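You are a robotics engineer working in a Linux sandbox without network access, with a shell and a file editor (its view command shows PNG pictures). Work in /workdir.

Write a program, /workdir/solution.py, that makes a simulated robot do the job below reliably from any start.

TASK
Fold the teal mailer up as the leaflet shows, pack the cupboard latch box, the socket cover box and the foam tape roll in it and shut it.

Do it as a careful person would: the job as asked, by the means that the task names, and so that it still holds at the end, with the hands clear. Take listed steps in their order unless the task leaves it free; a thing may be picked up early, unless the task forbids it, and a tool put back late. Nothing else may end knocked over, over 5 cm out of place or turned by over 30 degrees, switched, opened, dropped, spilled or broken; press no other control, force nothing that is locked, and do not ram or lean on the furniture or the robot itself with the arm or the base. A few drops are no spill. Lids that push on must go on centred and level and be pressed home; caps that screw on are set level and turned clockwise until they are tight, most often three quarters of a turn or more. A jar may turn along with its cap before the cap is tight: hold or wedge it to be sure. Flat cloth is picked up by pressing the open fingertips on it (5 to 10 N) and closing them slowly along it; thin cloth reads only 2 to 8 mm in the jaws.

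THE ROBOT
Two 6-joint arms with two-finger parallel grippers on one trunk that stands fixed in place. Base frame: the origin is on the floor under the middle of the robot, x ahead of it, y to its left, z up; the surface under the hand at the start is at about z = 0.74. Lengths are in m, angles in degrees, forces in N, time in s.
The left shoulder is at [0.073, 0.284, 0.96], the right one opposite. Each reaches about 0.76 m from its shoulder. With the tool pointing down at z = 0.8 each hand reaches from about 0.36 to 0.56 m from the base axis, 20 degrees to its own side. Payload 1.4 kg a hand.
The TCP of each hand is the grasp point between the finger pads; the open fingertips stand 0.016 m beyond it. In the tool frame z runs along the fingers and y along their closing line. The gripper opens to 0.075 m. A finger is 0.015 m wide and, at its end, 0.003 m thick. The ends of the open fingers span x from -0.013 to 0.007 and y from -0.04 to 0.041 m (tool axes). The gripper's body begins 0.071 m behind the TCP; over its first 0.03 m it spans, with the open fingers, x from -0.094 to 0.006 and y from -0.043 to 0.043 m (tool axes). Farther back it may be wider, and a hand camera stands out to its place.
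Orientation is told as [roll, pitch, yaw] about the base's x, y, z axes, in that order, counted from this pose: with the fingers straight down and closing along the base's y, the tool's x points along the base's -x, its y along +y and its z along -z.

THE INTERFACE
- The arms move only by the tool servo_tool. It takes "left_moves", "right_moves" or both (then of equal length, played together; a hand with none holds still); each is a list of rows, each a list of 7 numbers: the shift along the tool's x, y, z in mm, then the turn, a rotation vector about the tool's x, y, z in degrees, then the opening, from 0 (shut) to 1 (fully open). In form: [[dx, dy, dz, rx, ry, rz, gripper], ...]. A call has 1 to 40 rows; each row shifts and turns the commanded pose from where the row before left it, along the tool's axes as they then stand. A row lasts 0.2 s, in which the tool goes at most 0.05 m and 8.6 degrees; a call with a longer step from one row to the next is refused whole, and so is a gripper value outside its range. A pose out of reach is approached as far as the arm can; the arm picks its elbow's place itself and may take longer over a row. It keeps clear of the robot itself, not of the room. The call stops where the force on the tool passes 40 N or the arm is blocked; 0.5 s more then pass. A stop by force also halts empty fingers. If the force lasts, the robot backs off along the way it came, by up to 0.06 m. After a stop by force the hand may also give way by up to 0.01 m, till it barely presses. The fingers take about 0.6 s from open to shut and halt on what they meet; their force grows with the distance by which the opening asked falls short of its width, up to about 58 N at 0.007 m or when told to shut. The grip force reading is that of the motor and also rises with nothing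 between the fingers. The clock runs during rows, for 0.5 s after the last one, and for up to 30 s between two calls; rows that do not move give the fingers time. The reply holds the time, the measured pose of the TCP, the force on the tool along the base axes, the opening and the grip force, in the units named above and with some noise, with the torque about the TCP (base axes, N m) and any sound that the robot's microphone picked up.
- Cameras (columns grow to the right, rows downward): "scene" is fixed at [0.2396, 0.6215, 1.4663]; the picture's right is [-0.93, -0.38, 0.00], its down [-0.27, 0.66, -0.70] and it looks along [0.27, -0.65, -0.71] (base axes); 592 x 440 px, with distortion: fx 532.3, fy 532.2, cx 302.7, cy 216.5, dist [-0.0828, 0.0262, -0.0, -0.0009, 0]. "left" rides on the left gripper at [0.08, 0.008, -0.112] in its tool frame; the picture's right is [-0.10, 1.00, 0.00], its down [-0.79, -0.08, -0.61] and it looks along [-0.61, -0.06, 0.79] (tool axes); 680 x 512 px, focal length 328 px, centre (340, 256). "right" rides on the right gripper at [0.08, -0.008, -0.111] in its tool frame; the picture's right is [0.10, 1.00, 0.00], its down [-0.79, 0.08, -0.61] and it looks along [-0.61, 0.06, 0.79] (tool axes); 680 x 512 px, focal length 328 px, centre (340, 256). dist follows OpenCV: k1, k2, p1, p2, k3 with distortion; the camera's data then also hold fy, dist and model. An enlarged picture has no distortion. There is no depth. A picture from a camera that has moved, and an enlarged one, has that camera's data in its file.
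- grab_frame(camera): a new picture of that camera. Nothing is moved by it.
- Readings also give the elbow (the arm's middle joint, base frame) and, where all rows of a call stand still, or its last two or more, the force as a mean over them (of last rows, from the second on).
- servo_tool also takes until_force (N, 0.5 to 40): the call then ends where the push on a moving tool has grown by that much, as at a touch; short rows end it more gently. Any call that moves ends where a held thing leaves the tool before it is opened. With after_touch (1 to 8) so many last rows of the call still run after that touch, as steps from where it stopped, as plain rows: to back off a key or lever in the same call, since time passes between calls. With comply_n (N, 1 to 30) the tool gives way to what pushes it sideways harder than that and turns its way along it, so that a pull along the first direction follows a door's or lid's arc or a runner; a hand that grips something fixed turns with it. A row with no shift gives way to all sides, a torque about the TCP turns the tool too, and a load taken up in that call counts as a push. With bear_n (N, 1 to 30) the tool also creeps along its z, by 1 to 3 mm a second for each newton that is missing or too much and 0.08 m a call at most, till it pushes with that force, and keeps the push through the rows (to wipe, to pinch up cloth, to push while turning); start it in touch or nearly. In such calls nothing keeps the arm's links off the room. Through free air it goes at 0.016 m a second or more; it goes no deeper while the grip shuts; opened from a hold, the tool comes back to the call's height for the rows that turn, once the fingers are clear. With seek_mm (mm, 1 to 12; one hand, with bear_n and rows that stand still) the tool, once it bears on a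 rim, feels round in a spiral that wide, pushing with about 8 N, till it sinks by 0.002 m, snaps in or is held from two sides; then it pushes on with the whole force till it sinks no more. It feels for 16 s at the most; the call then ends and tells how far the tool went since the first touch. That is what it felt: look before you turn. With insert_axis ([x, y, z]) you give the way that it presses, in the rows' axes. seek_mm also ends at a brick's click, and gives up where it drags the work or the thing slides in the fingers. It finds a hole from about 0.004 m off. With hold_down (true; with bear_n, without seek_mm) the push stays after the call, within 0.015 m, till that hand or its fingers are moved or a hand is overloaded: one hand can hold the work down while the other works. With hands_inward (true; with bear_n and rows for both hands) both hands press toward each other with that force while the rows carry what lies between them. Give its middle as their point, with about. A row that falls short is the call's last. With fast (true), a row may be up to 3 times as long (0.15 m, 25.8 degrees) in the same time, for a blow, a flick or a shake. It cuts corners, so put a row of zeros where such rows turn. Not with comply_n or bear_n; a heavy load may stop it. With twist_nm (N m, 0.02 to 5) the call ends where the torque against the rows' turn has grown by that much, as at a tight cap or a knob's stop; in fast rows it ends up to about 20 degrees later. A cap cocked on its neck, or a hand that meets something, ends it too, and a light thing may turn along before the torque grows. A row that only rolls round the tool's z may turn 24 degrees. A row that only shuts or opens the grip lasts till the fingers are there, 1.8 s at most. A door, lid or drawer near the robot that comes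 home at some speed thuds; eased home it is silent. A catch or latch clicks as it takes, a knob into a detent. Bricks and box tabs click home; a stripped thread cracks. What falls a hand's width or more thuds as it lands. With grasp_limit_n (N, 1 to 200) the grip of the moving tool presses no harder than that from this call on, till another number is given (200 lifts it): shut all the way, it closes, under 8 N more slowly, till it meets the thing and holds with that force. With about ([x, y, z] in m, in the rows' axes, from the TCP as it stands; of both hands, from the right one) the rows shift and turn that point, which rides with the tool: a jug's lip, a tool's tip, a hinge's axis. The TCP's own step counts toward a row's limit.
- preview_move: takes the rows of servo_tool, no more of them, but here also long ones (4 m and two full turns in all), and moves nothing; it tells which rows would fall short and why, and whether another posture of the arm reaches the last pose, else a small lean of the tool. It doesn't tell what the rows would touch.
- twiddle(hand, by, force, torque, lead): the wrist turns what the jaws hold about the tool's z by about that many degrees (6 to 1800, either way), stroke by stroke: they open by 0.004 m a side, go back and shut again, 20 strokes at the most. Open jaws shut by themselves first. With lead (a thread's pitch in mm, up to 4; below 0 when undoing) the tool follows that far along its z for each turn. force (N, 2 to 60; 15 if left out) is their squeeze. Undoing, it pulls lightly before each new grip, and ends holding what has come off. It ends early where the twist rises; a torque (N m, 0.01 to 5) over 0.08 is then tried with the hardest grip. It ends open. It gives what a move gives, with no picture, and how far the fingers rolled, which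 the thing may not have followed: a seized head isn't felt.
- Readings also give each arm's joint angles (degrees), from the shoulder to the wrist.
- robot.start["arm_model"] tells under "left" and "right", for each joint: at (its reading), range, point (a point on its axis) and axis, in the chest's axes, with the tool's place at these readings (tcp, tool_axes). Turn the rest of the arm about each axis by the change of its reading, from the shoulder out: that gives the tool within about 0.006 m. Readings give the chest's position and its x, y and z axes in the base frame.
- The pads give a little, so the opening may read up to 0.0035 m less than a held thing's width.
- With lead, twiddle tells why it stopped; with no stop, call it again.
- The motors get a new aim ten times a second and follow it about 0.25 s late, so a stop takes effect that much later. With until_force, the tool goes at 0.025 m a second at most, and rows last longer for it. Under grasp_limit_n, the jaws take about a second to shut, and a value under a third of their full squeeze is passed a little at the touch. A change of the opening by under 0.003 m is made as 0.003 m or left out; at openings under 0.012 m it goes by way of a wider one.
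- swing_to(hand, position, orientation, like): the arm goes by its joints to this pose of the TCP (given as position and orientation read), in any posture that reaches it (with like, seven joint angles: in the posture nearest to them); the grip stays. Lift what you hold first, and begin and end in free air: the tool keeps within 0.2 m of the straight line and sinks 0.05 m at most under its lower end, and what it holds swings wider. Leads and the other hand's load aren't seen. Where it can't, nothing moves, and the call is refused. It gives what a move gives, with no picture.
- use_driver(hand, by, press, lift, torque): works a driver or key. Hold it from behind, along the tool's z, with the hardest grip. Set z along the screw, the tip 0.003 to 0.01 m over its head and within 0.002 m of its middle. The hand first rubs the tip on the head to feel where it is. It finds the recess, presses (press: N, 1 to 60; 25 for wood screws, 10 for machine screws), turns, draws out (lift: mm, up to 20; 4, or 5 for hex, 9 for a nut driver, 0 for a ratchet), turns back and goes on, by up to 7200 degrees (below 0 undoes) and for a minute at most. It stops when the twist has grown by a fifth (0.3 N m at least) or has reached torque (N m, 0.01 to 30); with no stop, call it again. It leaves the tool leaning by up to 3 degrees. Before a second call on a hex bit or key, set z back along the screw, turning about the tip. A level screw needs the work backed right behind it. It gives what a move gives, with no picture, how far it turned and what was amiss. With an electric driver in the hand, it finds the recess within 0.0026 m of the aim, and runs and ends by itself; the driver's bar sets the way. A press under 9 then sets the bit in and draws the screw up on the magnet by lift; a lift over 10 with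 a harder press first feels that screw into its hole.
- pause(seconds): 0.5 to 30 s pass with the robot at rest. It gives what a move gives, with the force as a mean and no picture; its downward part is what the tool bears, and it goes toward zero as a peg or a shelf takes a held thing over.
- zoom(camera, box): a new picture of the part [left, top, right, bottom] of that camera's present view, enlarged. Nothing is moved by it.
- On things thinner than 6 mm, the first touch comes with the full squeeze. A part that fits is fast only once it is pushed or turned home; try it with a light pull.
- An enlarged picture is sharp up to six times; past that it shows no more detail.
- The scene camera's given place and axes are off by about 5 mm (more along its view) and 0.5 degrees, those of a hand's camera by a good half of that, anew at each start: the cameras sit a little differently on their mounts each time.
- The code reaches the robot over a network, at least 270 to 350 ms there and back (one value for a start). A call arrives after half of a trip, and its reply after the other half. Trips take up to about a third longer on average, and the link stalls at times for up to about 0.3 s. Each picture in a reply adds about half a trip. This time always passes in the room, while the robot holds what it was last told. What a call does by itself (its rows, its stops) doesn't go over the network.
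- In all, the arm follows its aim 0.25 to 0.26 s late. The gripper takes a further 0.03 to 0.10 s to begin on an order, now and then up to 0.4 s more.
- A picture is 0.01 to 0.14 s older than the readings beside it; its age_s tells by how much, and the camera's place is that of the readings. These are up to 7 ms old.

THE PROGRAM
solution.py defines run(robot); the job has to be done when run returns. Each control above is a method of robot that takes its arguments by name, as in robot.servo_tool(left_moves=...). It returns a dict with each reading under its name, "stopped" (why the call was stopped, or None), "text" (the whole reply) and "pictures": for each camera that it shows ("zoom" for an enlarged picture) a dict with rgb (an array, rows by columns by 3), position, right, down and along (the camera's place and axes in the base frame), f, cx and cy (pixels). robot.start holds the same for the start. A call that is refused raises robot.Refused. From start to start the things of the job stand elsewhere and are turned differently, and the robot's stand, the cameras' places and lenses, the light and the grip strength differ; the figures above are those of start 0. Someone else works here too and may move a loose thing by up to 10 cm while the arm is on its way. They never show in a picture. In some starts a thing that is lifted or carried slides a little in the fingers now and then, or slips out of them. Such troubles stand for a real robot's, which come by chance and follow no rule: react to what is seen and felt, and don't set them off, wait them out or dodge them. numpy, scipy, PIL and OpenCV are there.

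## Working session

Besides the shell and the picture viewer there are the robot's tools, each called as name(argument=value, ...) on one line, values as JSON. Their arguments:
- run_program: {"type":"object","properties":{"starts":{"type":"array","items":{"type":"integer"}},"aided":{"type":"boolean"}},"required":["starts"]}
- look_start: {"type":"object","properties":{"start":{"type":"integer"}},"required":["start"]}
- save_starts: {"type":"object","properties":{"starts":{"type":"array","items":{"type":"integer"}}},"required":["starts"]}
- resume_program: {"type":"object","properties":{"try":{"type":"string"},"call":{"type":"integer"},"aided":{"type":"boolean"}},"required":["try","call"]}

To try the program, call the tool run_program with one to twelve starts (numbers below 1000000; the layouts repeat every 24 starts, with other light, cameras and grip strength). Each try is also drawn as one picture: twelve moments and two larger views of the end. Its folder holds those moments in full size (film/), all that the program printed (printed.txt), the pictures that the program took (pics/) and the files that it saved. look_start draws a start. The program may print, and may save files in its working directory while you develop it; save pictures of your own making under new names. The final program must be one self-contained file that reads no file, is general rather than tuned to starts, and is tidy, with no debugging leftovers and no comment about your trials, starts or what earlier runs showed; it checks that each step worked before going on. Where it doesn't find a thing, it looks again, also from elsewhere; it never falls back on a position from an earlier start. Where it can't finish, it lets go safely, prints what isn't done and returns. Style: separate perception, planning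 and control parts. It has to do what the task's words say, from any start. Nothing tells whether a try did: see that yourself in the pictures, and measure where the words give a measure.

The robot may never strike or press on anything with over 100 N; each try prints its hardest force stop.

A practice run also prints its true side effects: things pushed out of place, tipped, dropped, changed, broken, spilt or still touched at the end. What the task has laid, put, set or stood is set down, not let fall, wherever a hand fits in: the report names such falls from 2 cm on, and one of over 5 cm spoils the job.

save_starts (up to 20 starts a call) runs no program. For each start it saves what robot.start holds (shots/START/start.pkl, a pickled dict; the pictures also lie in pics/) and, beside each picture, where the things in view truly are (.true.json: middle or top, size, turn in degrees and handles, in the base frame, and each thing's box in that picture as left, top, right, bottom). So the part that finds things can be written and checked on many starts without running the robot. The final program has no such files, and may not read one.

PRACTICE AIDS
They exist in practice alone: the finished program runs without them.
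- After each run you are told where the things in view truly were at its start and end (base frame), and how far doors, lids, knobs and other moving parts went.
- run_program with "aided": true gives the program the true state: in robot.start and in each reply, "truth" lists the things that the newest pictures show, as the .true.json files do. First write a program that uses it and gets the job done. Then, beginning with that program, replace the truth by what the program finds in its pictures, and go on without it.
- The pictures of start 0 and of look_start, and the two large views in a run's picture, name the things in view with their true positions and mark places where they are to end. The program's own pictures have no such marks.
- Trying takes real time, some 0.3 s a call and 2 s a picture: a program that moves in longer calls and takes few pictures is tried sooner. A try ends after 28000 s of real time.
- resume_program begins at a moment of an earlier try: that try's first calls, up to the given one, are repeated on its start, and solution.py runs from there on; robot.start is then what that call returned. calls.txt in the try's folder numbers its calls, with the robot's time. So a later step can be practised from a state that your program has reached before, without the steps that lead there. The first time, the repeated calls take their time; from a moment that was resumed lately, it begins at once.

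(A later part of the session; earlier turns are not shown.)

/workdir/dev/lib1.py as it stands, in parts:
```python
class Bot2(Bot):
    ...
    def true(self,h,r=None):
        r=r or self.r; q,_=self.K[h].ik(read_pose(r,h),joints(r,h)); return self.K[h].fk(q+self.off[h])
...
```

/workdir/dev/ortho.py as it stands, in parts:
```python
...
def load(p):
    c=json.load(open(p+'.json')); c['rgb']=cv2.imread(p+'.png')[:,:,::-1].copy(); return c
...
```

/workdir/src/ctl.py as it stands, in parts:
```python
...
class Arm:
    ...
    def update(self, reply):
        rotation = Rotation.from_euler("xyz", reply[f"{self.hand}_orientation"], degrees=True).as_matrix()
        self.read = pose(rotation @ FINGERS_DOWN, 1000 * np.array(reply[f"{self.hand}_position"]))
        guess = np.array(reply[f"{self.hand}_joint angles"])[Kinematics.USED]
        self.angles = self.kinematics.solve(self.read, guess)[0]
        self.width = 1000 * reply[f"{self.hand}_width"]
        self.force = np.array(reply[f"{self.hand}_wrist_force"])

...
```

View /workdir/runs/052_start10/film.png

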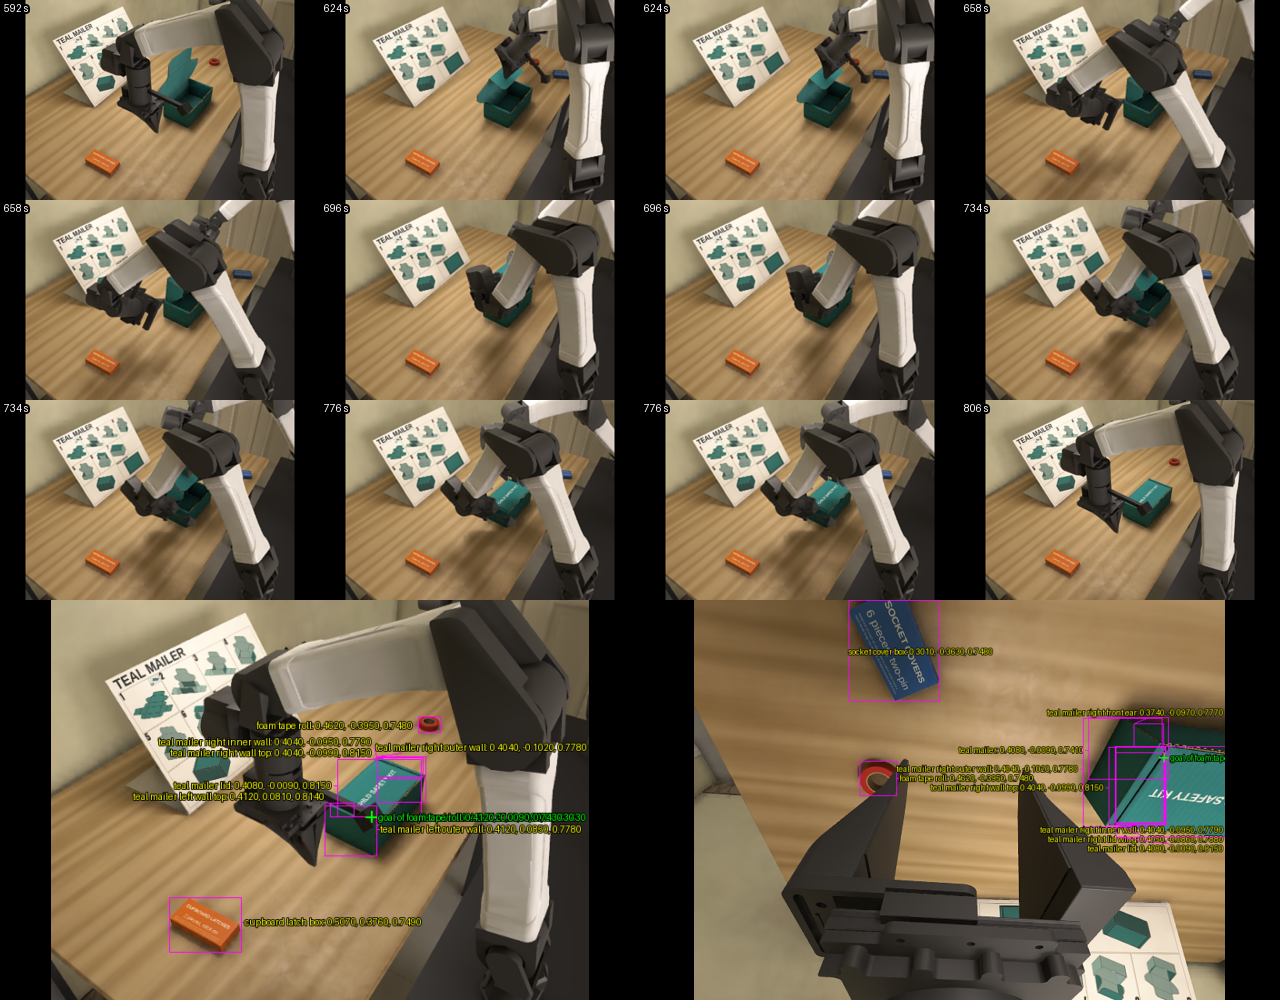

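```bash
cd /workdir; cat dev/pnp.py dev/calfit.py dev/exp4.py dev/e2.py dev/e3.py; cat dev/cal.py | cut -c1-900; ls runs | tr '\n' ' '; grep -il "drag" dev/*.py runs/*/printed.txt runs/*/*.py 2>/dev/null | head
```

```text
exec(open('dev/lib0.py').read()); exec(open('dev/model0.py').read())
from scipy.ndimage import map_coordinates
ES=edge_samples()
EP=np.array([[*p,3.0] for n,p,d in ES])/1000; EN=np.array([[*d,0] for n,p,d in ES],float)
def campose(c):
    U,_,V=np.linalg.svd(np.array([c['right'],c['down'],c['along']]).T); return pose(U@V,c['position'])
def project(c,C,P):
    Q=ap(inv(C),P); z=np.maximum(Q[:,2],1e-3)
    return np.stack([c['f']*Q[:,0]/z+c['cx'],c['f']*Q[:,1]/z+c['cy']],-1),Q[:,2]
def teal(rgb):
    f=cv2.GaussianBlur(rgb.astype(np.float32),(0,0),0.7)
    return ((f[...,1]+f[...,2])/2-f[...,0])/(f[...,1]*.5+f[...,2]*.5+f[...,0]+25)
def delta(x): return pose(cv2.Rodrigues(np.array(x[3:6]))[0],x[:3])
def fit(c,C,mask):
    rgb=c['rgb']; t=teal(rgb); f=cv2.GaussianBlur(rgb.astype(np.float32),(0,0),0.7); D=np.clip((f[...,1]+f[...,2])/2-f[...,0],0,None)
    H,W=t.shape
    # coarse
    Q=4; lab=np.where(t>0.15,1.,np.where(t<-0.08,-1.,-0.3))*(~mask); lab=cv2.resize(lab,None,fx=1/Q,fy=1/Q,interpolation=cv2.INTER_AREA)
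    u,v=np.meshgrid((np.arange(W//Q)+.5)*Q,(np.arange(H//Q)+.5)*Q); rays=np.stack([(u-c['cx'])/c['f'],(v-c['cy'])/c['f'],1+0*u],-1)
    best=[]
    for rx in range(-8,9,2):
      for ry in range(-8,9,2):
        C2=C@pose(p=[0,0,.1])@delta([0,0,0,np.radians(rx),np.radians(ry),0])@pose(p=[0,0,-.1]) if 0 else C@delta([0,0,0,np.radians(rx),np.radians(ry),0])
        d=rays@C2[:3,:3].T; s=np.where(d[...,2]<-1e-3,(0.003-C2[2,3])/np.minimum(d[...,2],-1e-3),10)
        X=(C2[:2,3]+d[...,:2]*s[...,None])*1000
        m=cv2.remap(FLAT,(X[...,0]+300).astype(np.float32),(X[...,1]+300).astype(np.float32),cv2.INTER_LINEAR)
        best.append(((m*lab).sum(),C2))
    C=max(best,key=lambda b:b[0])[1]
    for R in (24,24,16,16,10,10,6,6,4,3,3,3):
        uv,z=project(c,C,EP); uv2,_=project(c,C,EP+np.cross(EN,[0,0,1])*1e-3); uv3,_=project(c,C,EP+EN*1e-3)
        tt=uv2-uv; n=np.stack([tt[:,1],-tt[:,0]],-1); n/=np.linalg.norm(n,axis=1)[:,None]+1e-9; n*=np.sign(((uv3-uv)*n).sum(1))[:,None]
        ok=(z>0.03)&(uv[:,0]>3)&(uv[:,0]<W-4)&(uv[:,1]>3)&(uv[:,1]<H-4)
        idx=np.where(ok)[0]; s=np.arange(-R-2,R+2.1,0.5)
        S=uv[idx,None]+n[idx,None]*s[None,:,None]-0.5
        g=lambda im: cv2.remap(im.astype(np.float32),S[...,0].astype(np.float32),S[...,1].astype(np.float32),cv2.INTER_LINEAR,borderMode=cv2.BORDER_REPLICATE)
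        d=g(D); tl=g(t); mk=g(mask)
        sl=(d[:,2:-4]-d[:,4:-2]); ins=d[:,:-6]
        sc=sl/(ins+8)*(tl[:,:-6]>0.15)*(mk[:,3:-3]<.1); ss=s[3:-3]
        sc=sc*(sl>=np.roll(sl,1,1))*(sl>=np.roll(sl,-1,1))*(sc>0.12)*(1-0.6*np.abs(ss)/(R+1))
        sc[:,0]=0; sc[:,-1]=0
        k=sc.argmax(1); good=sc.max(1)>0; i=np.arange(len(k))[good]; k=k[good]
        a,b_,c_=sl[i,k-1],sl[i,k],sl[i,k+1]; off=ss[k]+0.5*0.5*(a-c_)/np.minimum(a-2*b_+c_,-1e-6)
        idx=idx[good]; tgt=uv[idx]+n[idx]*off[:,None]
        for it in range(4):
            res=lambda C:((project(c,C,EP[idx])[0]-tgt)*n[idx]).sum(1)
            r=res(C); J=np.stack([(res(C@delta(np.eye(6)[j]*1e-5))-r)/1e-5 for j in range(6)],1)
            w=1/(1+(r/(R/4))**2)
            Hs=J.T@(J*w[:,None]); C=C@delta(np.linalg.solve(Hs+np.diag([1e4]*3+[1e2]*3),-J.T@(w*r)))
    return C,r,idx,n[idx],Hs
FLAT=np.zeros((600,620),np.float32)
for n,v in PANELS.items(): cv2.fillPoly(FLAT,[np.int32(np.array(v[3])+300)],1)
if __name__=='__main__':
    out={}; RES={}
    for st in (10,21,23):
        start,M,log=pickle.load(open(f'runs/011_start{st}/calib.pkl','rb')); out[st]=(start,M,[])
        for h in HANDS:
            L=[l for l in log if l[0]==h]
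            tt=np.array([np.abs(teal(l[2]['rgb'])) for l in L]); mask=cv2.dilate(cv2.morphologyEx((np.median(tt,0)<0.06).astype(np.uint8),cv2.MORPH_OPEN,np.ones((3,3))),np.ones((9,9)))>0
            mask[:200]=False
            for _,r,c,cmd in L:
                C0=inv(M)@campose(c); C,res,idx,n,Hs=fit(c,C0,mask)
                T0=inv(M)@read_pose(r,h); T=C@inv(C0)@T0
                out[st][2].append((h,r,C0,C,Hs,cmd,(np.abs(res)<1).sum()))
                if st==10: print(st,h,len(res),round(np.median(np.abs(res)),2),'dtip',np.round((ap(T,[0,0,.016])-ap(T0,[0,0,.016]))*1000,1),'rot',np.round(rotvec(T[:3,:3]@T0[:3,:3].T),1))
                uv,_=project(c,C,EP[idx]); uv3,_=project(c,C,EP[idx]+EN[idx]*1e-3); k=((uv3-uv)*n).sum(1)
                for i,e,kk in zip(idx,res,k):
                    if kk>0.8 and abs(e)<2.5: RES.setdefault(i,[]).append(-e/kk)
    pickle.dump((out,RES),open('dev/calib_fit.pkl','wb'))
exec(open('dev/lib0.py').read()); exec(open('dev/model0.py').read())
from scipy.optimize import least_squares
np.set_printoptions(linewidth=200,suppress=True,precision=2)
out,RES=pickle.load(open('dev/calib_fit.pkl','rb'))
ES=edge_samples(); G={}
for i,v in RES.items():
    n,p,d=ES[i]; key=(n.rstrip('LR'),round(d[0],2),round(d[1]*np.sign(p[1]),2)); G.setdefault(key,[]).extend(v)
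print({k:(round(np.median(v),2),len(v)) for k,v in sorted(G.items()) if len(v)>40}.__repr__().replace('np.float64',''))
def delta(x): return pose(cv2.Rodrigues(np.array(x[3:6]))[0],x[:3])
def grav(k,q):
    T,p,a=k.chain(q)
    ms=[(1.2,(p[1]+p[2])/2,2),(1.0,(p[2]+p[3])/2,3),(0.45,p[3]*.3+p[4]*.7,4),(0.4,p[5],5),(0.7,p[5]+T[:3,2]*0.04,6)]
    return np.array([sum(np.cross(c-p[j],[0,0,-9.81*m])@a[j] for m,c,n in ms if j<n) for j in range(6)])
for mode in ('off','off+flex','off+flex+lash','off+flex+lash+geo'):
  for st,(start,M,L) in out.items():
    K={h:Kin(start['arm_model'][h],np.array(start['chest position'])) for h in HANDS}
    D=[]
    for h,r,C0,C,Hs,cmd,n in L:
        q=joints(r,h); T=read_pose(r,h); q,_=K[h].ik(T,q)
        D.append((HANDS.index(h),q,inv(T)@M@C0,C,grav(K[h],q),K[h]))
    def f(x,full=False):
        Mx=M@delta([x[0],x[1],0,0,0,x[2]]); R=[]
        for i,q,mount,C,g,k in D:
            y=x[3+30*i:33+30*i]; dq=y[:6].copy()
            if 'flex' in mode: dq+=y[12:18]*g
            if 'lash' in mode: dq+=y[18:24]*np.tanh(g/0.08)
            B=delta(y[24:30]) if 'geo' in mode else np.eye(4)
            T=B@k.fk(q+dq); Cm=T@mount@delta(y[6:12])
            Tt=Mx@C@inv(mount@delta(y[6:12]))
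            R.append(np.r_[(ap(Tt,[0,0,.016])-ap(T,[0,0,.016]))*1000,rotvec(Tt[:3,:3]@T[:3,:3].T)*4])
        if full: return np.array(R)
        pri=np.r_[x[:2]/0.0005,x[2]/0.004]
        for i in(0,1):
            y=x[3+30*i:33+30*i]; pri=np.r_[pri,y[:6]/3,y[6:9]/.003,y[9:12]/.005,y[12:18]/1,y[18:24]/1,y[24:27]/.003,y[27:30]/0.01]
        return np.r_[np.ravel(R),pri*.5]
    s=least_squares(f,np.zeros(63),loss='soft_l1',x_scale='jac',max_nfev=15); R=f(s.x,True)
    print(mode,st,'rms',np.sqrt((R**2).mean(0))/[1,1,1,4,4,4],'med',np.median(np.abs(R),0)/[1,1,1,4,4,4])
    if mode!='off':
      for i in(0,1):
        y=s.x[3+30*i:33+30*i]; print('    off',y[:6],'mount',y[6:9]*1000,np.degrees(y[9:12]),'flex',y[12:18],'lash',y[18:24], *(('geo',y[24:27]*1000,np.degrees(y[27:30])) if 'geo' in mode else ()))
def run(robot):
    b=Bot(robot)
    T=b.show(robot.start)
    M=mailer_frame(T)
    log=[]
    rng=np.random.default_rng(1)
    for h,s in (('right',-1),('left',1)):
        o='left' if h=='right' else 'right'
        b.go(o,pose(DOWN,[0.33,-s*0.33,0.95]),g=0,quiet=True)
        for p,(yaw,rx,ry) in [((0,80,120),(0,0,0)),((0,80,40),(0,0,0)),((40,120,60),(0,0,-25)),((0,120,60),(0,35,0)),((0,120,60),(45,35,0)),((0,120,60),(90,35,0)),((0,120,60),(90,60,0)),((0,100,60),(90,0,0)),((0,100,60),(90,-20,0)),((0,60,60),(90,0,-30)),((-50,40,60),(90,0,15)),((0,20,70),(135,0,0)),((0,0,70),(45,0,0)),((0,-30,70),(45,20,-20)),((0,0,70),(-45,0,0)),((100,50,70),(0,10,-40)),((-60,50,90),(0,0,15)),((0,80,120),(0,0,0))]:
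            b.go(h,M@tip([p[0],s*p[1],p[2]],ori(-s*yaw,-s*rx,ry)),g=0,quiet=True,step=0.045,turn=8.5)
            r=robot.grab_frame(camera=h)
            log.append((h,{k:v for k,v in b.r.items() if k!='pictures'},r['pictures'][h],b.cmd[h]))
    pickle.dump((robot.start,M,log),open('calib.pkl','wb'))
def run(robot):
    d=Dev(robot); rig=d.rig; d.M=on_table(0,0,0)
    rig.move({'left':pose(ori(),[330,330,950]),'right':pose(ori(),[330,-250,950])})
    a=rig['left']
    for name,R,g,z,dirn in (('pitch28 fwd',ori(0,-5,-28),0,-2,(1,0)),('pitch28 back',ori(0,-5,-28),0,-2,(-1,0)),('vert fwd',ori(),0,-5,(1,0)),('rx35 side',ori(0,-35,0),22,-6,(0,-1)),('rx20 side',ori(0,-20,0),22,-6,(0,-1))):
        p=np.array([360,290,0.])-40*np.array([*dirn,0]); a.opening=g; y=g/2
        d.move(left=[tip(p+[0,0,50],R,y),tip(p+[0,0,12],R,y)]); d.move(left=tip(p+[0,0,z],R,y),step=6); print(name); out=[]
        for k in range(1,7):
            ok=d.move(left=tip(p+[12*k*dirn[0],12*k*dirn[1],z],R,y),step=6)
            e=apply(a.tool,[0,y,TIP])-apply(a.aim,[0,y,TIP]); out.append(f"({e[:2]@dirn:.0f},{e[2]:.0f}|{a.force[:2]@dirn:.0f},{a.force[2]:.0f})")
            if not ok: break
        print('  ',*out)
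        d.move(left=shifted(inverse(d.M)@a.aim,[0,0,50]))
def run(robot):
    d=Dev(robot); rig=d.rig
    hold_in(d,'left'); trav(d,right=tip([-60,-200,70],ori(0,60)))
    ear(d,'right','front'); ear(d,'right','back'); d.checkpoint('rears'); straighten(d,'right'); d.checkpoint('straight')
    strip_lift(d,'right'); strip_over(d,'right'); d.checkpoint('up'); strip_tuck(d,'right'); strip_leave(d,'right'); d.checkpoint('rolled')
CAL={10: {'key': [0.2724, 0.0312, 0.9521], 'off': {'left': [0.364, 0.288, 0.279, -0.076, 2.049, 1.532], 'right': [0.732, -0.268, 0.41, -0.829, 1.418, -2.927]}, 'mount': {'left': [-0.00167, 0.00034, -0.00464, 0.0016, 0.00066, 0.00072], 'right': [-0.00256, 0.00255, -0.00253, 0.00236, -0.00412, -0.00319]}, 'M': [[0.997043, -0.076844, 0.0, 0.37727], [0.076844, 0.997043, 0.0, -0.050172], [0.0, 0.0, 1.0, 0.74], [0.0, 0.0, 0.0, 1.0]]}, 21: {'key': [0.3233, 0.0909, 0.9519], 'off': {'left': [-2.391, 1.014, -0.152, 2.925, 1.556, 1.65], 'right': [3.094, -0.451, 0.592, -3.902, 0.787, -5.273]}, 'mount': {'left': [-0.00206, 0.00191, 0.00134, -0.00179, 0.00282, 0.00217], 'right': [0.00194, -0.0006, 7e-05, 0.0047, 0.00367, 0.00129]}, 'M': [[0.999915, -0.013072, 0.0, 0.360273], [0.013072, 0.999915, 0.0, -0.014002], [0.0, 0.0, 1.0, 0.74], [0.0, 0.0, 0.0, 1.0]]}, 23: {'key': [0.2564, 0.0889, 1.0069], 'off'
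MODEL={'left': {'at': [40.93, 10.62, 0.0, 86.92, 82.28, 89.28, 40.73], 'range': [[-148.0, 173.0], [-88.0, 118.0], [0.0, 0.0], [2.0, 175.0], [-88.0, 88.0], [2.0, 178.0], [-118.0, 118.0]], 'point': [[0.06, 0.3, -0.0409], [0.0751, 0.2869, 0.0], [0.0751, 0.2869, 0.0], [0.1119, 0.255, 0.2595], [0.3013, 0.0907, 0.2868], [0.3313, 0.0647, 0.2129], [0.3013, 0.0902, 0.1775]], 'axis': [[0.0, 0.0, -1.0], [0.6551, 0.7556, 0.0], [0.0, 0.0, 0.0], [0.6551, 0.7556, 0.0], [0.6551, 0.7556, 0.0], [0.7556, -0.6551, 0.003], [0.0059, 0.0114, 0.9999]], 'slides': [False, False, False, False, False, False, False], 'tcp': [0.2565, 0.0889, 0.0468], 'tool_axes': [[-1.0, 0.0035, 0.0059], [0.0034, 0.9999, -0.0114], [-0.0059, -0.0114, -0.9999]]}, 'right': {'at': [14.74, 11.72, 0.0, 97.88, 70.26, 89.64, 14.8], 'range': [[-148.0, 173.0], [-88.0, 118.0], [0.0, 0.0], [2.0, 175.0], [-88.0, 88.0], [2.0, 178.0], [-118.0, 118.
002_start1 004_start0 005_start0 006_start0 007_start10 008_start10 009_start10 009_start23 010_start10 010_start23 011_start10 011_start21 011_start23 012_start10 012_start21 012_start23 013_start10 013_start21 013_start23 014_start10 015_start10 016_start10 017_start10 018_start10 019_start10 020_start10 021_start10 022_start10 023_start10 024_start10 025_start10 026_start10 027_start10 028_start10 029_start10 030_start10 031_start10 032_start10 033_start10 034_start10 035_start10 036_start10 037_start10 038_start10 039_start10 040_start10 041_start10 042_start10 043_start10 044_start10 045_start10 046_start10 047_start10 048_start10 049_start10 050_start10 051_start10 052_start10 runs/014_start10/printed.txt
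runs/014_start10/solution.py
```

```bash
cd /workdir; grep -n -i -B1 -A6 "drag" runs/014_start10/printed.txt | cut -c1-170 | head -50; grep -n -A16 "^def run" runs/014_start10/solution.py | cut -c1-220; python3 dev/calfit.py 2>&1 | grep -v '^{' | cut -c1-220 | head -14; grep -n -A22 "^def run" runs/020_start10/solution.py | cut -c1-220; cat runs/020_start10/printed.txt | cut -c1-150 | head -30
```

```text
3-    t=10.7 r aim [21.  4. -9.] d [ -7.5 -10.6  12.3] ang 3.1 F [-2.6 -1.9  3.3] w 75.0
4:  [drag] [403. -37.] 8.5  
5-    t=19.6 r aim [-25.  -0.  -9.] d [ 0.7  1.9 11.5] ang 0.5 F [-2.4 -1.7  5.1] w 75.0
6-    t=23.1 r aim [-4. -7. -9.] d [ -9.9 -12.5  12.2] ang 4.0 F [ 1.1 -0.6  4.6] w 75.0
7:  [drag] [417. -31.] 11.0  
8-CHECKPOINT placed 14
9-   IK short right 35 [ 60. -16. 150.  25. 111. 118.]
10-   IK short right 76 [ 64. -17. 150.  28. 114. 118.]
11-    t=33.1 r aim [-200.    0.  120.] d [12.8 -1.1 -3.6] ang 17.0 F [ 2.4 -1.5 -2.2] w 75.0
12-   IK short left 44 [ 30.  75.   9.  88.  64. -39.]
13-   IK short left 43 [ 33.  77.   9.  88.  62. -45.]
352:def run(robot):
353-    d=Dev(robot); rig=d.rig
354-    rig.move({'left':pose(ori(),[330,330,950]),'right':pose(ori(),[330,-250,950])})
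355-    goal=on_table(400,-20,90)
356-    for k in range(2):
357-        drag(d,'right',goal,at=(-25,0)); d.truth('drag')
358-    d.checkpoint('placed')
359-    # front wall: right lifts, left holds
360-    H=ori(-90,-15,25)
361-    d.move(right=tip([-200,0,120],ori(-90,0,-30)))
362-    d.move(left=[tip([20,20,120],H),tip([20,20,15],H)],g=0)
363-    d.move(left=tip([20,20,-22],H),step=10,say=True)
364-    g=22; R=ori(-90,0,-35); F=lambda x,z,R=R: tip([x,20,z],R,y=-g/2)
365-    d.move(right=[F(-138,50),F(-138,15)],g=g)
366-    d.move(right=[F(-136,-6),F(-104,-6)],step=6,say=True)
367-    d.move(right=F(-104,28),step=8,say=True); d.truth('lifted')
368-    d.move(right=F(-135,28),step=10); d.truth('released')
off 10 rms [0.78 0.78 0.86 0.21 0.19 0.17] med [0.4  0.41 0.54 0.1  0.08 0.11]
off 21 rms [14.13  0.91  2.44  0.67  0.43  2.35] med [0.62 0.55 0.89 0.14 0.1  0.13]
off 23 rms [0.91 0.73 1.33 0.24 0.25 0.21] med [0.64 0.7  1.19 0.16 0.08 0.12]
off+flex 10 rms [0.76 0.71 0.78 0.17 0.13 0.18] med [0.35 0.41 0.43 0.08 0.09 0.11]
    off [ 0.29 -0.33 -0.23  0.03  2.19  1.5 ] mount [-1.59 -0.14 -4.36] [ 0.07 -0.05 -0.01] flex [-0.    0.06  0.07  0.37 -0.3   0.  ] lash [ 0. -0.  0.  0.  0.  0.]
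    off [ 0.77 -0.41  0.33 -0.63  1.5  -2.9 ] mount [-2.5   1.84 -1.76] [ 0.1  -0.21 -0.15] flex [-0.    0.02 -0.07  0.48 -0.24 -0.  ] lash [0. 0. 0. 0. 0. 0.]
off+flex 21 rms [14.07  0.75  2.58  0.6   0.42  2.37] med [0.49 0.47 0.45 0.14 0.13 0.16]
    off [-2.44  1.12 -1.39  3.11  1.7   1.59] mount [-2.28  1.3   2.01] [-0.13  0.08  0.07] flex [ 0.    0.    0.17  0.51 -0.33 -0.  ] lash [-0.  0. -0. -0.  0.  0.]
    off [ 2.97 -1.25  0.9  -3.88  0.88 -5.27] mount [ 2.09 -0.67 -0.24] [0.23 0.29 0.02] flex [ 0.    0.11 -0.14  0.46 -0.63 -0.  ] lash [0. 0. 0. 0. 0. 0.]
off+flex 23 rms [0.81 0.81 1.07 0.16 0.24 0.22] med [0.59 0.67 0.68 0.08 0.08 0.12]
    off [-0.42 -1.58  0.63 -1.79 -0.72  1.22] mount [-0.96 -0.86 -6.01] [-0.59  0.01 -0.02] flex [-0.    0.12  0.11  0.17 -0.07 -0.  ] lash [ 0.  0.  0. -0. -0. -0.]
    off [ 0.04 -1.93  1.35 -1.49  1.68  1.32] mount [ 2.96  0.53 -0.09] [ 0.12 -0.03 -0.08] flex [ 0.    0.12 -0.    0.34 -0.73  0.  ] lash [0. 0. 0. 0. 0. 0.]
off+flex+lash 10 rms [0.65 0.7  0.75 0.16 0.1  0.17] med [0.32 0.46 0.41 0.07 0.07 0.11]
    off [ 0.25 -0.21 -0.22  0.02  2.22  1.46] mount [-1.67 -0.18 -4.38] [ 0.08 -0.06 -0.03] flex [-0.    0.06  0.05  0.2  -1.09  0.  ] lash [ 0.   -0.02 -0.02  0.16  0.22  0.  ]
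497:def run(robot):
498-    d=Dev(robot); rig=d.rig
499-    for h in HANDS: rig[h].opening=0
500-    rig.travel(HOME)
501-    obst=np.r_[730+1j*np.linspace(-250,200,16),[complex(*d.things[n]['centre'][:2])*1000+25*np.exp(1j*a) for n in ('cupboard latch box','socket cover box','foam tape roll') for a in range(6)]]
502-    cost=lambda c,y: np.maximum(0,np.abs(c.real-385)-25)+np.maximum(0,np.abs(c.imag+50)-35)+3*np.maximum(0,np.abs(wrap(y-100))-12)
503-    last=None
504-    for k in range(8):
505-        if cost(np.array(complex(*d.M[:2,3])),np.array(heading(d.M)))<10: break
506-        h,P,E=plan_push(rig.arms,d.M,cost,210,obst)
507-        if last and last!=h: rig.travel({last:HOME[last]})
508-        last=h
509-        rig.travel({h:shifted(P[0],[0,0,30])}); rig.move({h:[P[0],shifted(P[1],[0,0,10])]}); rig.move({h:[shifted(p,[0,0,-1]) for p in P[1:]]},step=10); d.say(h)
510-        rig.move({h:shifted(P[-1],[0,0,70])}); print(h,'expect',E[:2,3].round(),round(heading(E))); d.truth('push',M=E)
511-    rig.travel(HOME)
512-    d.checkpoint('placed')
513-    H=ori(-90,-15,25)
514-    trav(d,left=tip([20,20,80],H))
515-    d.move(left=[tip([20,20,15],H)],g=0)
516-    d.move(left=tip([20,20,-22],H),step=10,say=True)
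517-    g=22; R=ori(-90,0,-25); F=lambda x,z,R=R: tip([x,20,z],R,y=-g/2); rig['right'].opening=g
518-    trav(d,right=F(-138,60)); d.move(right=[F(-138,15)],g=g)
519-    d.move(right=[F(-136,-5),F(-106,-5)],step=6,say=True)
  [] [379. -50.] 4.0  
    t=14.7 r aim [-146.  -65.   -1.] d [2.3 8.3 0.9] ang 1.2 F [0.5 3.8 0.1] w 0.0
right expect [ 403. -168.] 44
  [push] [ 405. -135.] 28.5  
    t=31.2 l aim [-75. 212.  -1.] d [ 3.6 -0.8  1.1] ang 0.6 F [0.2 0.2 0.3] w 0.0
left expect [ 381. -168.] 51
  [push] [ 386. -175.] 49.6  
    t=46.4 r aim [-37. -66.  -1.] d [-1.8 -2.6  2.4] ang 0.5 F [ 2.6 -2.7 -1.3] w 0.0
right expect [421. -92.] 55
  [push] [ 428. -107.] 58.4  
    t=60.1 r aim [-74. 178.  -1.] d [12.9  1.6  1.4] ang 2.2 F [4.4 0.3 1. ] w 0.0
right expect [ 418. -156.] 82
  [push] [ 424. -157.] 79.7  
    t=74.3 r aim [-37. -66.  -1.] d [-1.2 -1.6  1.8] ang 0.6 F [-0.3 -2.  -0.3] w 0.0
right expect [413. -68.] 85
  [push] [430. -75.] 91.1  
    t=84.2 r aim [-69. -40.  -1.] d [-4.1 -1.9  1.1] ang 1.2 F [-1.4  3.7  0.8] w 0.0
right expect [409. -14.] 91
  [push] [417. -17.] 93.3  
CHECKPOINT placed 35
    t=97.9 l aim [ 20.  20. -22.] d [ -9.4 -10.4  24.7] ang 3.2 F [4.  4.2 9.1] w 0.0
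    t=103.8 r aim [-96.  20.  -0.] d [-26.8  -3.4   4.9] ang 4.3 F [-9.6  0.2  6.4] w 22.5
    t=105.8 r aim [-96.  20.  33.] d [-3.5  1.5 -5.3] ang 1.4 F [-0.9  5.6 -1.9] w 22.0
  [lifted] [424. -26.] 93.5  
  [released] [424. -26.] 93.5  
FAILED: lift
```

```bash
cd /workdir; cat dev/survey2.py | head -30; cat > /tmp/l.py <<'E'
import json,pickle,numpy as np
for s in range(24):
    T={}
    for c in ('scene','left','right'):
        t=json.load(open(f'shots/{s}/pics/000_{c}.true.json')); t=t if isinstance(t,list) else t['things']
        T.update({x['name']:x for x in t})
    S=pickle.load(open(f'shots/{s}/start.pkl','rb'))
    f=lambda n,o=0:(f"({T[n]['centre'][0]*1000:.0f},{T[n]['centre'][1]*1000:.0f},{(T[n]['yaw']+o+180)%360-180:.0f})" if n in T else '-')
    print(s,f('teal mailer',90),f('cupboard latch box'),f('socket cover box'),f('foam tape roll'),np.round(S['pictures']['scene']['position'],2), [np.round(np.array(S[h+'_position'])*100).astype(int).tolist() for h in('left','right')])
print({k:v for k,v in S['pictures']['scene'].items() if k!='rgb'}); print({k:v for k,v in S['pictures']['left'].items() if k!='rgb'})
print([ (n,T[n].get('size')) for n in T if 'mailer' not in n])
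E
python3 /tmp/l.py
```

```text
import pickle,json,numpy as np,cv2
def proj(c,P):
    d=P-np.array(c['position']); R=np.array([c['right'],c['down'],c['along']]); q=d@R.T
    x,y=q[...,0]/q[...,2],q[...,1]/q[...,2]; k=c.get('dist',[0]*5); r2=x*x+y*y
    f=1+k[0]*r2+k[1]*r2*r2+k[4]*r2**3
    xd=x*f+2*k[2]*x*y+k[3]*(r2+2*x*x); yd=y*f+k[2]*(r2+2*y*y)+2*k[3]*x*y
    u=c['f']*xd+c['cx']; v=c.get('fy',c['f'])*yd+c['cy']; bad=(q[...,2]<0.01)|(r2>1.5)
    return np.where(bad,-9,u),np.where(bad,-9,v)
S=0.004
xs=np.arange(1.0,0.04,-S); ys=np.arange(0.64,-0.64,-S)
Y,X=np.meshgrid(ys,xs); P=np.stack([X,Y,0*X+0.74],-1)
tiles=[]
for s in range(24):
    st=pickle.load(open(f'shots/{s}/start.pkl','rb')); c=st['pictures']['scene']
    u,v=proj(c,P); im=cv2.remap(c['rgb'],u.astype('f4'),v.astype('f4'),cv2.INTER_LINEAR)
    im=(255*(im/255.)**0.75).astype('u1')
    for x in (0.2,0.3,0.4,0.6,0.8): cv2.line(im,(0,int((1-x)/S)),(400,int((1-x)/S)),(255,255,0),1) if x<0.35 else cv2.line(im,(150,int((1-x)/S)),(170,int((1-x)/S)),(255,255,0),1)
    cv2.putText(im,str(s),(3,16),0,0.6,(255,255,255),2); tiles.append(im)
out=np.vstack([np.hstack(tiles[i*6:i*6+6]) for i in range(4)])
cv2.imwrite('dev/a.png',out[...,::-1]); print(out.shape)
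0 (330,-142,6) (353,232,-51) (511,-332,-111) (357,-535,-3) [0.24 0.62 1.47] [[27, -2, 95], [26, -30, 100]]
1 (464,78,-151) (461,419,-154) (499,-407,-177) (606,-219,-149) [ 0.46 -0.7   1.51] [[31, 14, 98], [30, -16, 99]]
2 (504,9,118) (529,346,89) (462,-471,52) (412,-282,-80) [0.41 0.73 1.48] [[31, 12, 95], [37, -21, 95]]
3 (455,-51,-161) (381,282,-12) (377,-461,-81) (276,-324,126) [0.5  0.61 1.57] [[27, 4, 95], [33, -29, 95]]
4 (487,87,-61) (403,360,-57) (292,-254,103) (516,-430,-46) [0.1  0.94 1.7 ] [[30, 14, 102], [31, -13, 100]]
5 (453,38,-36) (578,307,-161) (436,-301,58) (566,-317,-8) [ 0.23 -0.71  1.34] [[32, 11, 95], [25, -10, 102]]
6 (367,-43,-7) (329,315,162) (368,-390,-82) (534,-428,135) [ 0.11 -0.61  1.65] [[29, 41, 95], [21, -51, 97]]
7 (429,-135,-61) (437,241,-150) (269,-389,-3) (451,-472,-57) [0.13 0.9  2.23] [[27, -1, 95], [29, -26, 95]]
8 (338,-77,-23) (374,323,-86) (646,-380,-23) (426,-379,160) [0.16 0.98 1.69] [[27, 3, 95], [31, -25, 103]]
9 (438,-71,1) (394,411,21) (618,-295,-68) (293,-255,-163) [0.1  0.8  1.36] [[26, 8, 97], [36, -17, 95]]
10 (379,-50,4) (507,376,-176) (301,-363,26) (462,-394,134) [0.08 0.67 1.41] [[27, 3, 95], [35, -27, 95]]
11 (332,-97,-4) (489,179,-131) (398,-442,116) (598,-276,161) [-0.07 -1.15  1.55] [[27, 0, 95], [30, -26, 95]]
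12 (430,-122,9) (514,366,-165) (459,-463,156) (600,-406,82) [ 0.42 -0.75  1.54] [[27, 2, 98], [31, -24, 95]]
13 (295,-92,22) (534,312,-70) (541,-240,52) (257,-365,143) [0.28 0.8  1.38] [[27, 5, 95], [31, -24, 95]]
14 (277,-155,-16) (423,257,126) (523,-365,-102) (561,-473,-120) [0.15 1.11 2.03] [[27, -1, 95], [33, -38, 95]]
15 (385,77,0) (397,430,-92) (492,-209,85) (298,-207,57) [0.3  0.76 1.53] [[30, 15, 98], [31, -11, 95]]
16 (389,67,-15) (292,468,-136) (429,-329,-26) (421,-164,29) [ 0.38 -0.94  1.69] [[35, 18, 95], [26, -8, 100]]
17 (455,-11,-145) (441,298,-16) (230,-325,-100) (525,-406,116) [ 0.49 -0.84  1.35] [[32, 9, 95], [36, -23, 95]]
18 (444,-109,53) (356,271,126) (597,-399,-68) (366,-325,133) [ 0.5  -0.83  1.49] [[27, 4, 99], [30, -26, 95]]
19 (366,-61,1) (443,407,26) (634,-245,-51) (496,-354,-69) [ 0.36 -0.66  1.62] [[27, 7, 101], [24, -49, 102]]
20 (362,-197,21) (358,239,-91) (318,-466,-160) (447,-497,-101) [-0.04 -1.12  1.59] [[27, -4, 95], [27, -28, 95]]
21 (361,-27,-2) (329,377,-160) (497,-340,-46) (240,-242,-127) [ 0.02 -0.99  1.59] [[32, 9, 95], [30, -15, 99]]
22 (428,-55,43) (392,286,95) (444,-342,-27) (332,-235,61) [0.18 0.57 1.52] [[27, 5, 95], [30, -16, 100]]
23 (397,-20,2) (389,371,-125) (255,-246,110) (523,-362,160) [-0.22  0.83  2.19] [[26, 9, 101], [33, -22, 95]]
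{'position': array([-0.223 ,  0.8278,  2.1875]), 'right': array([-0.7911, -0.6117,  0.    ]), 'down': array([-0.4787,  0.619 , -0.6226]), 'along': array([ 0.3809, -0.4925, -0.7825]), 'f': 554.2, 'cx': 302.7, 'cy': 216.5, 'fy': 554.1, 'dist': array([-0.0828,  0.0262, -0.    , -0.0009,  0.    ]), 'model': 'radial', 'age_s': 0.073}
{'position': array([0.1767, 0.0977, 1.1195]), 'right': array([ 0.1011,  0.9948, -0.0114]), 'down': array([ 0.7903, -0.0734,  0.6083]), 'along': array([ 0.6044, -0.0704, -0.7936]), 'f': 327.7, 'cx': 340.0, 'cy': 256.0, 'age_s': 0.023}
[('cupboard latch box', [0.105, 0.048, 0.018]), ('socket cover box', [0.085, 0.052, 0.017]), ('foam tape roll', [0.052, 0.052, 0.016])]
```

```bash
cd /workdir; python3 - <<'E'
import cv2,numpy as np
ims=[cv2.resize(cv2.imread(f'shots/{s}/pics/000_scene.png'),(330,245),interpolation=cv2.INTER_AREA) for s in range(24)]
for s,i in enumerate(ims): cv2.putText(i,str(s),(3,16),0,.6,(0,255,255),2)
cv2.imwrite('dev/a.png',np.vstack([np.hstack(ims[i:i+6]) for i in range(0,24,6)]))
E
```

```text
(no output)
```

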